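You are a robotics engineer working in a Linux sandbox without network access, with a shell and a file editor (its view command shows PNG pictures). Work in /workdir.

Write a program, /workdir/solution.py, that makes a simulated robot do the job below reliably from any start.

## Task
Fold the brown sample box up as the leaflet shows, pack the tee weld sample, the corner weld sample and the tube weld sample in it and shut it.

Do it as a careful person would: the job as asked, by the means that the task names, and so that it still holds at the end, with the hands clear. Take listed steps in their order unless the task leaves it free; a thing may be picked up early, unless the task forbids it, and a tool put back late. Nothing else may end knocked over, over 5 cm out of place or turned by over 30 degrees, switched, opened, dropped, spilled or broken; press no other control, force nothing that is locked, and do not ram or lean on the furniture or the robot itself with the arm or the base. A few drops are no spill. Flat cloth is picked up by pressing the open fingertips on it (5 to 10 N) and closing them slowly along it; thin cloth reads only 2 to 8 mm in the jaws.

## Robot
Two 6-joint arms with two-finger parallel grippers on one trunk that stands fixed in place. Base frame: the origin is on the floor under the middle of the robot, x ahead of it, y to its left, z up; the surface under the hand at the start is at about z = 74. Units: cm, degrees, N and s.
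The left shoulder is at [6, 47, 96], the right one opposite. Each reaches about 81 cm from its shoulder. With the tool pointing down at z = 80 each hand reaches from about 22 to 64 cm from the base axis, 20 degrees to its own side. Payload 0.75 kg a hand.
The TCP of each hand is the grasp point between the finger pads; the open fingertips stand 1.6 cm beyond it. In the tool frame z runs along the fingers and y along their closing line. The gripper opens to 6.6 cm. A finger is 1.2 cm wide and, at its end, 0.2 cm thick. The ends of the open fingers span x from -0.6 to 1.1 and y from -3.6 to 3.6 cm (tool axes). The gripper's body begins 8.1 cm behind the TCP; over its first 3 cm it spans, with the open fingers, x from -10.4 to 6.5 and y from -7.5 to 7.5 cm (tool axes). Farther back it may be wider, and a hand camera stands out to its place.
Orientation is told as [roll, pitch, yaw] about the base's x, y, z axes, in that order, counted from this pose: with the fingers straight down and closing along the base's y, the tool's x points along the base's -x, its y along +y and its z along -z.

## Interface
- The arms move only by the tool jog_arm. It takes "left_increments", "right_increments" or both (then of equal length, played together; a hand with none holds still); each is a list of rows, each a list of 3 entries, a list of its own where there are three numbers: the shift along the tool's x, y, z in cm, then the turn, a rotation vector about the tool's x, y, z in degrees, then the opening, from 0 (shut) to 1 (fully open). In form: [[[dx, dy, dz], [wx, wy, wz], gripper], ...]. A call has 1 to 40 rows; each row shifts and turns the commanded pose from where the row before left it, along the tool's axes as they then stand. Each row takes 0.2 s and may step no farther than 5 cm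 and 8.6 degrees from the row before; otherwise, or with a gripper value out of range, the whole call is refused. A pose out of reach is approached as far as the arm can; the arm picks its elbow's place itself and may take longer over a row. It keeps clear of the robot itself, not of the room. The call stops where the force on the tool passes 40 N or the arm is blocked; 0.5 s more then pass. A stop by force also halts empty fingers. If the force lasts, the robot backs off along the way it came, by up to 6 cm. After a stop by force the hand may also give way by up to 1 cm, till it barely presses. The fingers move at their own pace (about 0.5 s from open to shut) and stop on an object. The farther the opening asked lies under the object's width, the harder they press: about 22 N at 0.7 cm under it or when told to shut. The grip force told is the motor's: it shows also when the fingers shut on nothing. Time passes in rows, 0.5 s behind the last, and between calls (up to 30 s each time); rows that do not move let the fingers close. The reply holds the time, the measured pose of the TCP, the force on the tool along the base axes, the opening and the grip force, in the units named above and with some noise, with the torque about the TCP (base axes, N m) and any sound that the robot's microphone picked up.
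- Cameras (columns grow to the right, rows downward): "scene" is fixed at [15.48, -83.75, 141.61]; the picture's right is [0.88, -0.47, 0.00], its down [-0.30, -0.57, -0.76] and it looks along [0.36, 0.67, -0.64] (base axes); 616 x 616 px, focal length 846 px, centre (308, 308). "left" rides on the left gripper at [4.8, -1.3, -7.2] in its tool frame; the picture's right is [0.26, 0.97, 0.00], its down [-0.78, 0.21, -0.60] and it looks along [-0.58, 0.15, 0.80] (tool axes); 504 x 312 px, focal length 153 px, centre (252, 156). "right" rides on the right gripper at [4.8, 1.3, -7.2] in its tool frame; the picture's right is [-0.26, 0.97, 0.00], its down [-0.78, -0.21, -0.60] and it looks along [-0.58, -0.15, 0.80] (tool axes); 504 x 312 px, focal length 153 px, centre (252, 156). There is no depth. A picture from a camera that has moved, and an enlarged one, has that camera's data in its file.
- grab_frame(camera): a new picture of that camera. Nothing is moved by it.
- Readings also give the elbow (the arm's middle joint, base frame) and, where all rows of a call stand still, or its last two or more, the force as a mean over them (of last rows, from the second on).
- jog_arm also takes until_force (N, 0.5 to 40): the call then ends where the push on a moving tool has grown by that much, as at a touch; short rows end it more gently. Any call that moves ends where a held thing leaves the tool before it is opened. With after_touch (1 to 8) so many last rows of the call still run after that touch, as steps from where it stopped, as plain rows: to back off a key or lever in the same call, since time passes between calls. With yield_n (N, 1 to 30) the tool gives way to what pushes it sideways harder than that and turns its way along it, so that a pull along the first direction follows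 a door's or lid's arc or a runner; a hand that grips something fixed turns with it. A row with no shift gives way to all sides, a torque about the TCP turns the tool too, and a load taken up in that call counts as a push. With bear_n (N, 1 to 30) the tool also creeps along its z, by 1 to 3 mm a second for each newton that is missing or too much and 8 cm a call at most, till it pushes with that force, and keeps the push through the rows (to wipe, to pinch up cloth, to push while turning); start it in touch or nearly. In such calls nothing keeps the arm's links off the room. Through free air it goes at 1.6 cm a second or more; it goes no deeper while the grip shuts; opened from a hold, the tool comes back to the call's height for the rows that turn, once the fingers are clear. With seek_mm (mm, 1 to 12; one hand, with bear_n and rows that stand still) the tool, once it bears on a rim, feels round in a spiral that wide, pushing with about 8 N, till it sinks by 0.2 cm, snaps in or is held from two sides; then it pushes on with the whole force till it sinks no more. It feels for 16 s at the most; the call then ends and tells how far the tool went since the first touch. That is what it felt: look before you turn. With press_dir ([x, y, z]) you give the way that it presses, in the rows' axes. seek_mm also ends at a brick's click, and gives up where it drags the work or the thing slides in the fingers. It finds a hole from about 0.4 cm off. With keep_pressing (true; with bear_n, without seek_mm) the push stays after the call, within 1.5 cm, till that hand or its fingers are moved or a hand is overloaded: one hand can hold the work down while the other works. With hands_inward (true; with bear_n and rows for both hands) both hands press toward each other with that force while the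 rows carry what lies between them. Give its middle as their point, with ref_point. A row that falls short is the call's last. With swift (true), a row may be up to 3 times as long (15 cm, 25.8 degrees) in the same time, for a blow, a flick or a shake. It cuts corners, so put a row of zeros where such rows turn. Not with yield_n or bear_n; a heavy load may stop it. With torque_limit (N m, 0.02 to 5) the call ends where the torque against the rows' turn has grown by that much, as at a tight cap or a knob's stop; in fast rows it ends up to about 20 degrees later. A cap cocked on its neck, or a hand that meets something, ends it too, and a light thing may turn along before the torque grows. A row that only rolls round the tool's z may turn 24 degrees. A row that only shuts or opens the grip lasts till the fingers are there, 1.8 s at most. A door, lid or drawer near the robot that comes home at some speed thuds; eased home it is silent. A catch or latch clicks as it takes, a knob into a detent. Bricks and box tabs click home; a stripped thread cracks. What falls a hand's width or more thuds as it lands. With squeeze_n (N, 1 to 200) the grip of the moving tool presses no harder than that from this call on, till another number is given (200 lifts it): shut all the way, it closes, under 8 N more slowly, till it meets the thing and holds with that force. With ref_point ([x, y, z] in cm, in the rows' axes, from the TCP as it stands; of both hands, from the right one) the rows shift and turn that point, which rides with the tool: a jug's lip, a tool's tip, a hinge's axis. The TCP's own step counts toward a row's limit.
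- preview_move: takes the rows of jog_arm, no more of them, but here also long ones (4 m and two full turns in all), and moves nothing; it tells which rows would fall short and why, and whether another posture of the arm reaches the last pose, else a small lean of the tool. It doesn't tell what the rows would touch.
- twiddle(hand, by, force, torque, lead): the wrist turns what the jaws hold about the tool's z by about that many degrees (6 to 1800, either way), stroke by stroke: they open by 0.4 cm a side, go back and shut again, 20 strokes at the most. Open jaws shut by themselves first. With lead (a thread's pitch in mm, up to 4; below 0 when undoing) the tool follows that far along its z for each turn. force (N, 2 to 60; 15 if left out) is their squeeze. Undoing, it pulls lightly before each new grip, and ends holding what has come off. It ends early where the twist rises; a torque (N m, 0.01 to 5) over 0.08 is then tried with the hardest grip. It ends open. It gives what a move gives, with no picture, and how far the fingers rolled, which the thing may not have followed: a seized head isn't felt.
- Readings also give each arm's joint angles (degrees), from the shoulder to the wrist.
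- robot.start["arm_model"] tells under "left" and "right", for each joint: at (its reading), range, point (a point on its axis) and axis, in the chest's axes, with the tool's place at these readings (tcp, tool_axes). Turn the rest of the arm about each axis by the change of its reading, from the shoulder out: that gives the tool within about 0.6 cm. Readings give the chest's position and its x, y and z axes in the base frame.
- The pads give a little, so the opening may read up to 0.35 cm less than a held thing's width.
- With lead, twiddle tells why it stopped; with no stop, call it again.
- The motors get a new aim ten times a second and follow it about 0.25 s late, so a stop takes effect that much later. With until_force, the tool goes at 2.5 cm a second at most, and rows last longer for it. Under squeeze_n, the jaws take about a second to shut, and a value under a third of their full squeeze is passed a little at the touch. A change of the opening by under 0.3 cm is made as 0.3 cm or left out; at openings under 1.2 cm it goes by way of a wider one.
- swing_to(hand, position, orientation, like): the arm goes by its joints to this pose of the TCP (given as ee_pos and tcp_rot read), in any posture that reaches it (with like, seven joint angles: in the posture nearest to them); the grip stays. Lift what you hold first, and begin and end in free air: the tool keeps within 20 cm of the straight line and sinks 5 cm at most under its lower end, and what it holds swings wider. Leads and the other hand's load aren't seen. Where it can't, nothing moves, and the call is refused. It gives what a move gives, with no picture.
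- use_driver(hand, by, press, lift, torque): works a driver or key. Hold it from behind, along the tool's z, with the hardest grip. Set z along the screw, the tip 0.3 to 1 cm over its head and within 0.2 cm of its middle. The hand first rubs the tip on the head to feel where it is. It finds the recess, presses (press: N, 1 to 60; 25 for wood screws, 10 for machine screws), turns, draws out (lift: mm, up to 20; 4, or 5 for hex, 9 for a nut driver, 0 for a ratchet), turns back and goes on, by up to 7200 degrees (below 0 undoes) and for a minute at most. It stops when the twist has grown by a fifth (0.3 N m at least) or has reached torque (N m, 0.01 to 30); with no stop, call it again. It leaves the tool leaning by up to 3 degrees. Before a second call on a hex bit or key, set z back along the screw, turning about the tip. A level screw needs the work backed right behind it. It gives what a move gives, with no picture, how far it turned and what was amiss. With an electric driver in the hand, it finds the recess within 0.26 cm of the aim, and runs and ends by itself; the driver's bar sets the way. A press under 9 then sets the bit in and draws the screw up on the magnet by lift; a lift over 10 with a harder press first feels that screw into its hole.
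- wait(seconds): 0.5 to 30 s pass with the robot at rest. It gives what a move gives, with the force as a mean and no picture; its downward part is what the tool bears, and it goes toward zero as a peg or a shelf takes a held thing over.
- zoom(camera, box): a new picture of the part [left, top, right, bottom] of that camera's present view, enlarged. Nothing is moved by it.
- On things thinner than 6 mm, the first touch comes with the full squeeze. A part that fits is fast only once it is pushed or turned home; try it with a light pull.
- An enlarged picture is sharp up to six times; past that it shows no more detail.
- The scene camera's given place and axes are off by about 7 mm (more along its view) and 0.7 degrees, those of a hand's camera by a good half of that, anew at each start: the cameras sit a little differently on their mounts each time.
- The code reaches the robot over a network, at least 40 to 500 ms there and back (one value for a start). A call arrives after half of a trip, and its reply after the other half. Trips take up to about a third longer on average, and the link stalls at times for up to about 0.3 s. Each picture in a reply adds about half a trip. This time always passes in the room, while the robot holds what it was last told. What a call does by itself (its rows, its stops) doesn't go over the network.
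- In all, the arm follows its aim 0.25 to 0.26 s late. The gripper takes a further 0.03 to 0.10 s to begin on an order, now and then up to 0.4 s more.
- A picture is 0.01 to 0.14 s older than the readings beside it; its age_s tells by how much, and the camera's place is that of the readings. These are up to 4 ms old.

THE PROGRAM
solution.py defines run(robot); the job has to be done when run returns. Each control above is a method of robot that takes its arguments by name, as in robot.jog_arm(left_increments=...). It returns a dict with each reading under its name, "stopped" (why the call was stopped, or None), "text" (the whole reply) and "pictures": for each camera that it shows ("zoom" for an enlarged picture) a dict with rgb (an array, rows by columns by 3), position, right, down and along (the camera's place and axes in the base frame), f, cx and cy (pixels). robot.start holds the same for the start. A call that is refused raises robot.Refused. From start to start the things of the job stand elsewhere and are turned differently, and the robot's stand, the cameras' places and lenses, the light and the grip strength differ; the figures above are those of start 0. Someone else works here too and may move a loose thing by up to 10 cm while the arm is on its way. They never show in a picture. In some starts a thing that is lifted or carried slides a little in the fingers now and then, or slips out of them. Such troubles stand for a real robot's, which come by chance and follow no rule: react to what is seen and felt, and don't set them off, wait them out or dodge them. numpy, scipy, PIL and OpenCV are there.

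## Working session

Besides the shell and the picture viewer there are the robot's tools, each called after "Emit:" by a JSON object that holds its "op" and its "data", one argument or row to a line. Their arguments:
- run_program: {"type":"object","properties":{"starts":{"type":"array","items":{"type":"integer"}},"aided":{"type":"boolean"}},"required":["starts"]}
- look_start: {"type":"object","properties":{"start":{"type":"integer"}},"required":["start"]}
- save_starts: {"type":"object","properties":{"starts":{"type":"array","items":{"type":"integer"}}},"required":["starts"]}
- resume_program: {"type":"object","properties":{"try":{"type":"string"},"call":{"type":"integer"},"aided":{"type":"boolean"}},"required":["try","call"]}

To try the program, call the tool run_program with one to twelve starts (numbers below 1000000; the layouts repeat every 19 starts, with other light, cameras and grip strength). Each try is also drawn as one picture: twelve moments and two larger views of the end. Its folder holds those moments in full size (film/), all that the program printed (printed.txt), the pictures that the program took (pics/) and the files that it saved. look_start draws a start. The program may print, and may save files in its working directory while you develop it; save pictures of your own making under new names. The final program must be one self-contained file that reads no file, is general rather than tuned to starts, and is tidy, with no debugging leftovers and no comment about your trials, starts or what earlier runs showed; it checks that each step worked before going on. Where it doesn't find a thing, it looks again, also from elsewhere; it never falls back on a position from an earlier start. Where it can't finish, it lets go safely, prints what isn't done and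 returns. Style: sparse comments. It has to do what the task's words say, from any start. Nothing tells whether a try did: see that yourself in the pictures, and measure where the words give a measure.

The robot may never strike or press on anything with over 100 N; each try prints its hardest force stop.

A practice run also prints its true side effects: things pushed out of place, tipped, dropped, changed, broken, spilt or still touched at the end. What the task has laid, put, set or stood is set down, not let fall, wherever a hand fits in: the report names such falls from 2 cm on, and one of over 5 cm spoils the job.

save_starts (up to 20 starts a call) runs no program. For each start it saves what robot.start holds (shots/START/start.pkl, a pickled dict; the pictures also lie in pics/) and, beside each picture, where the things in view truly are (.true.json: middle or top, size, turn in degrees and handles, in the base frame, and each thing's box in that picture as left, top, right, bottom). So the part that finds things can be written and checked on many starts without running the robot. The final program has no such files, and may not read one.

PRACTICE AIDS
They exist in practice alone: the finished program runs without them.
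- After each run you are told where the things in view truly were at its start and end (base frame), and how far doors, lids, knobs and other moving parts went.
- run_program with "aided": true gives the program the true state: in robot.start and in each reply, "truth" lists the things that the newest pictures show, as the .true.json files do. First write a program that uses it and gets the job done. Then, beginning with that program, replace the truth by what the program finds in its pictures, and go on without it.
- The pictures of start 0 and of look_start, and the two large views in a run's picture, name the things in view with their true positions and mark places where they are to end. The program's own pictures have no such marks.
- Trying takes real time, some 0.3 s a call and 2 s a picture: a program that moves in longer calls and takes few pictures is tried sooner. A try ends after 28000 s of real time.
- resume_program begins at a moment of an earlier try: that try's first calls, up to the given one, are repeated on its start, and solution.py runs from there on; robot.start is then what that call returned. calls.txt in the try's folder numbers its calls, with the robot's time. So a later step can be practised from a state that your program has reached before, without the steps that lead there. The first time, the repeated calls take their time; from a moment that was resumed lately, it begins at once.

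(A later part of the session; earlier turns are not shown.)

View /tmp/in123.png

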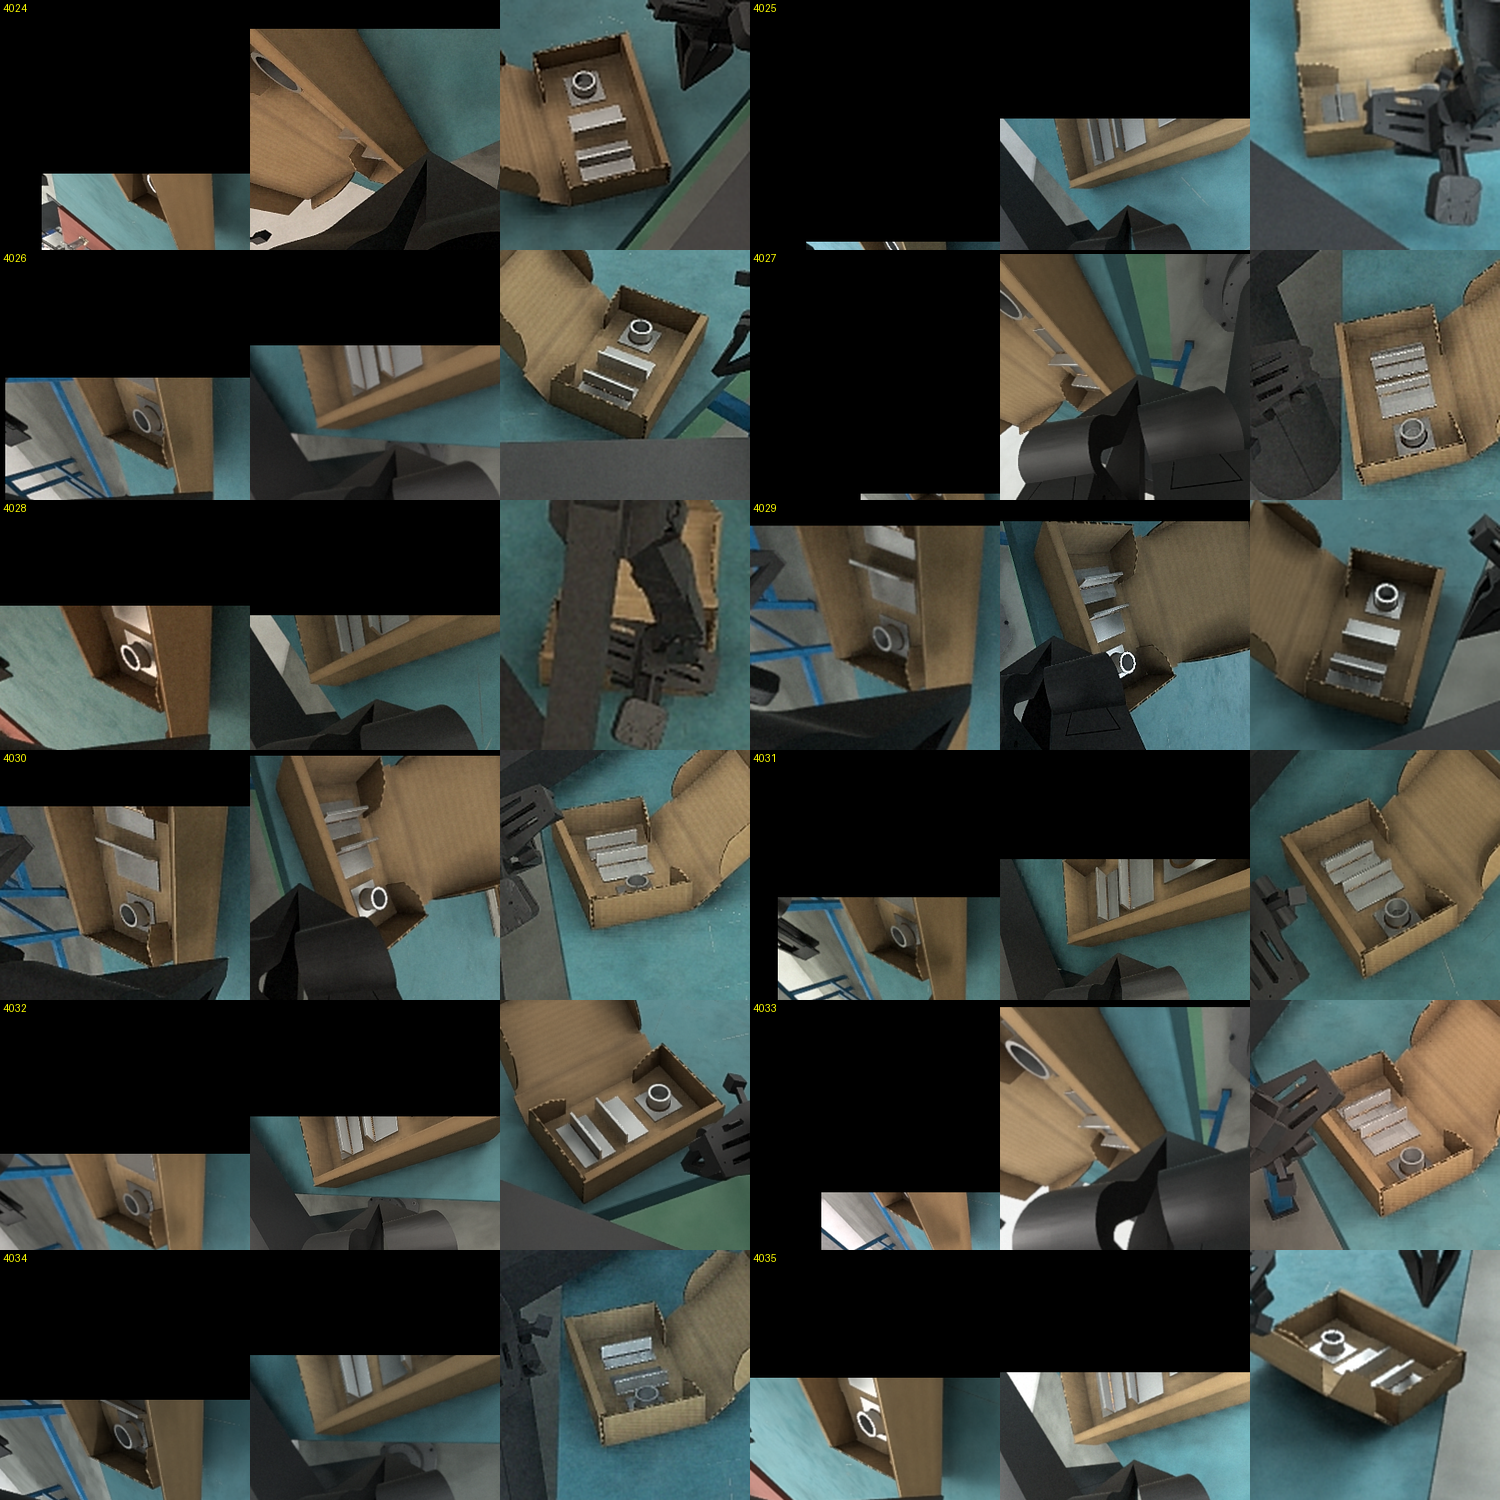

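View /tmp/end123.png

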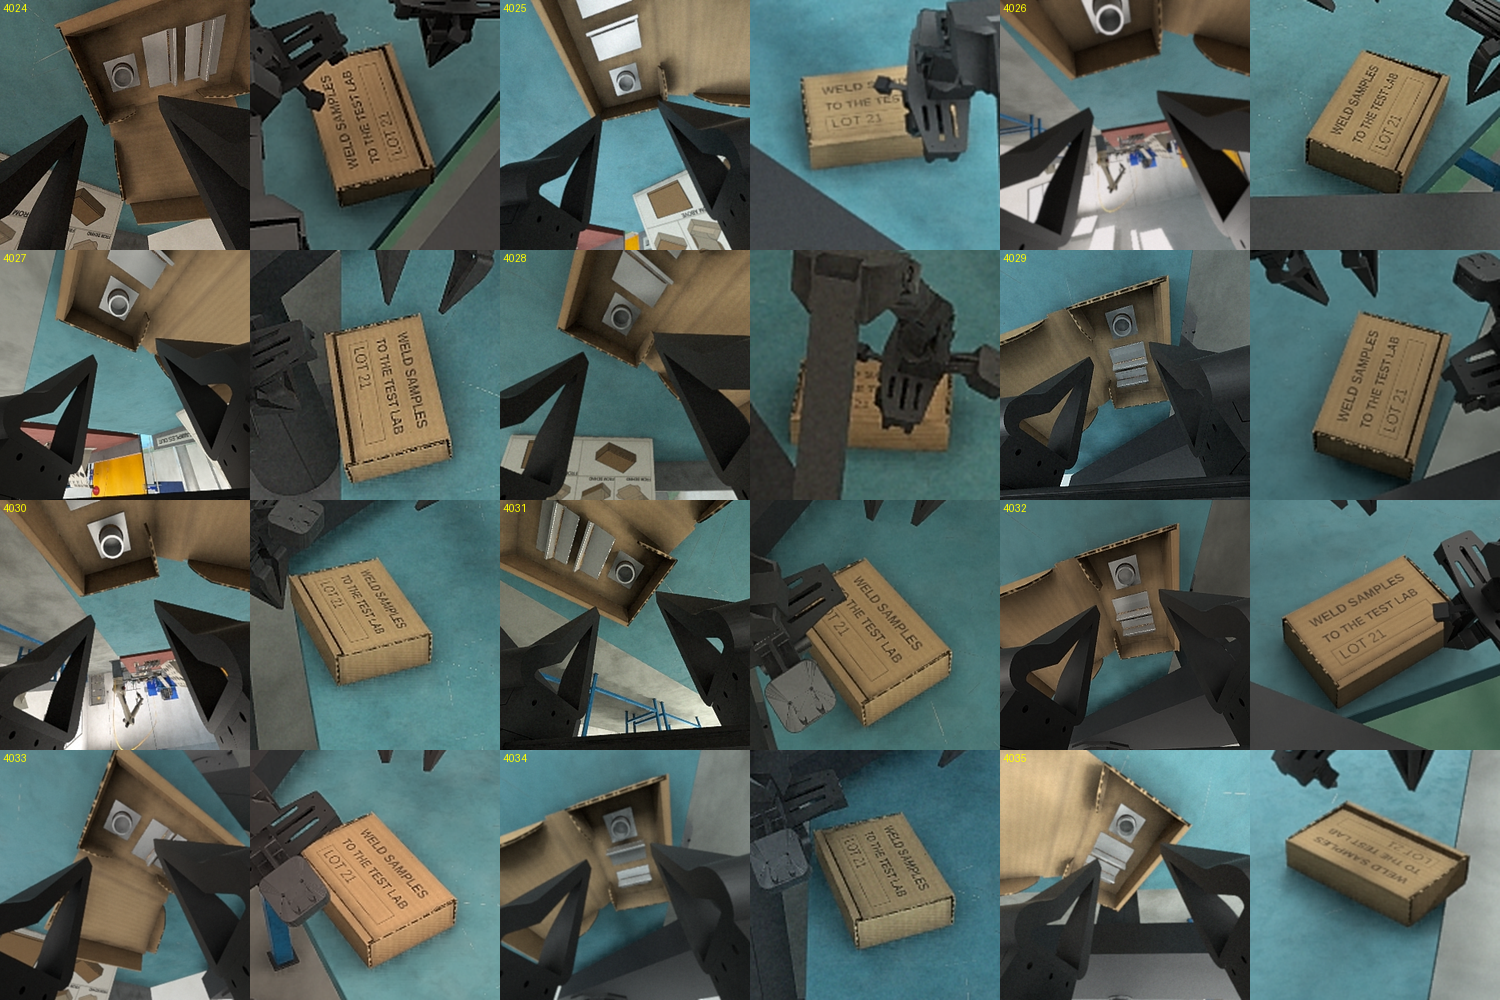

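```bash
cd /workdir && cmp solution.py dev/final_v3.py && echo same && grep -n "^import\|^from" solution.py && grep -c "#" solution.py && grep -n -i "debug\|trial\|start [0-9]\|TODO" solution.py
```

```text
same
1:import re
2:from functools import partial
3:from itertools import product
5:import numpy as np
6:import cv2
7:from scipy.ndimage import map_coordinates
8:from scipy.optimize import least_squares
9:from scipy.spatial import ConvexHull, KDTree
10:from scipy.spatial.transform import Rotation
12
267:                self.take(self.robot.jog_arm(**{h + '_increments': self[h].rows(todo[:40]) for h, todo in orders.items()}, **options))
281:                orders = {h: todo[40:] for h, todo in orders.items()}
289:        for h, todo in rest.items():
290:            (p, R), (P, Q, grip) = self[h].told, todo[0]
292:            todo[:0] = [(p + (P - p) * t, R @ turn(turn_of(R.T @ Q) * t), grip) for t in (0.25, 0.5, 0.75)]
```

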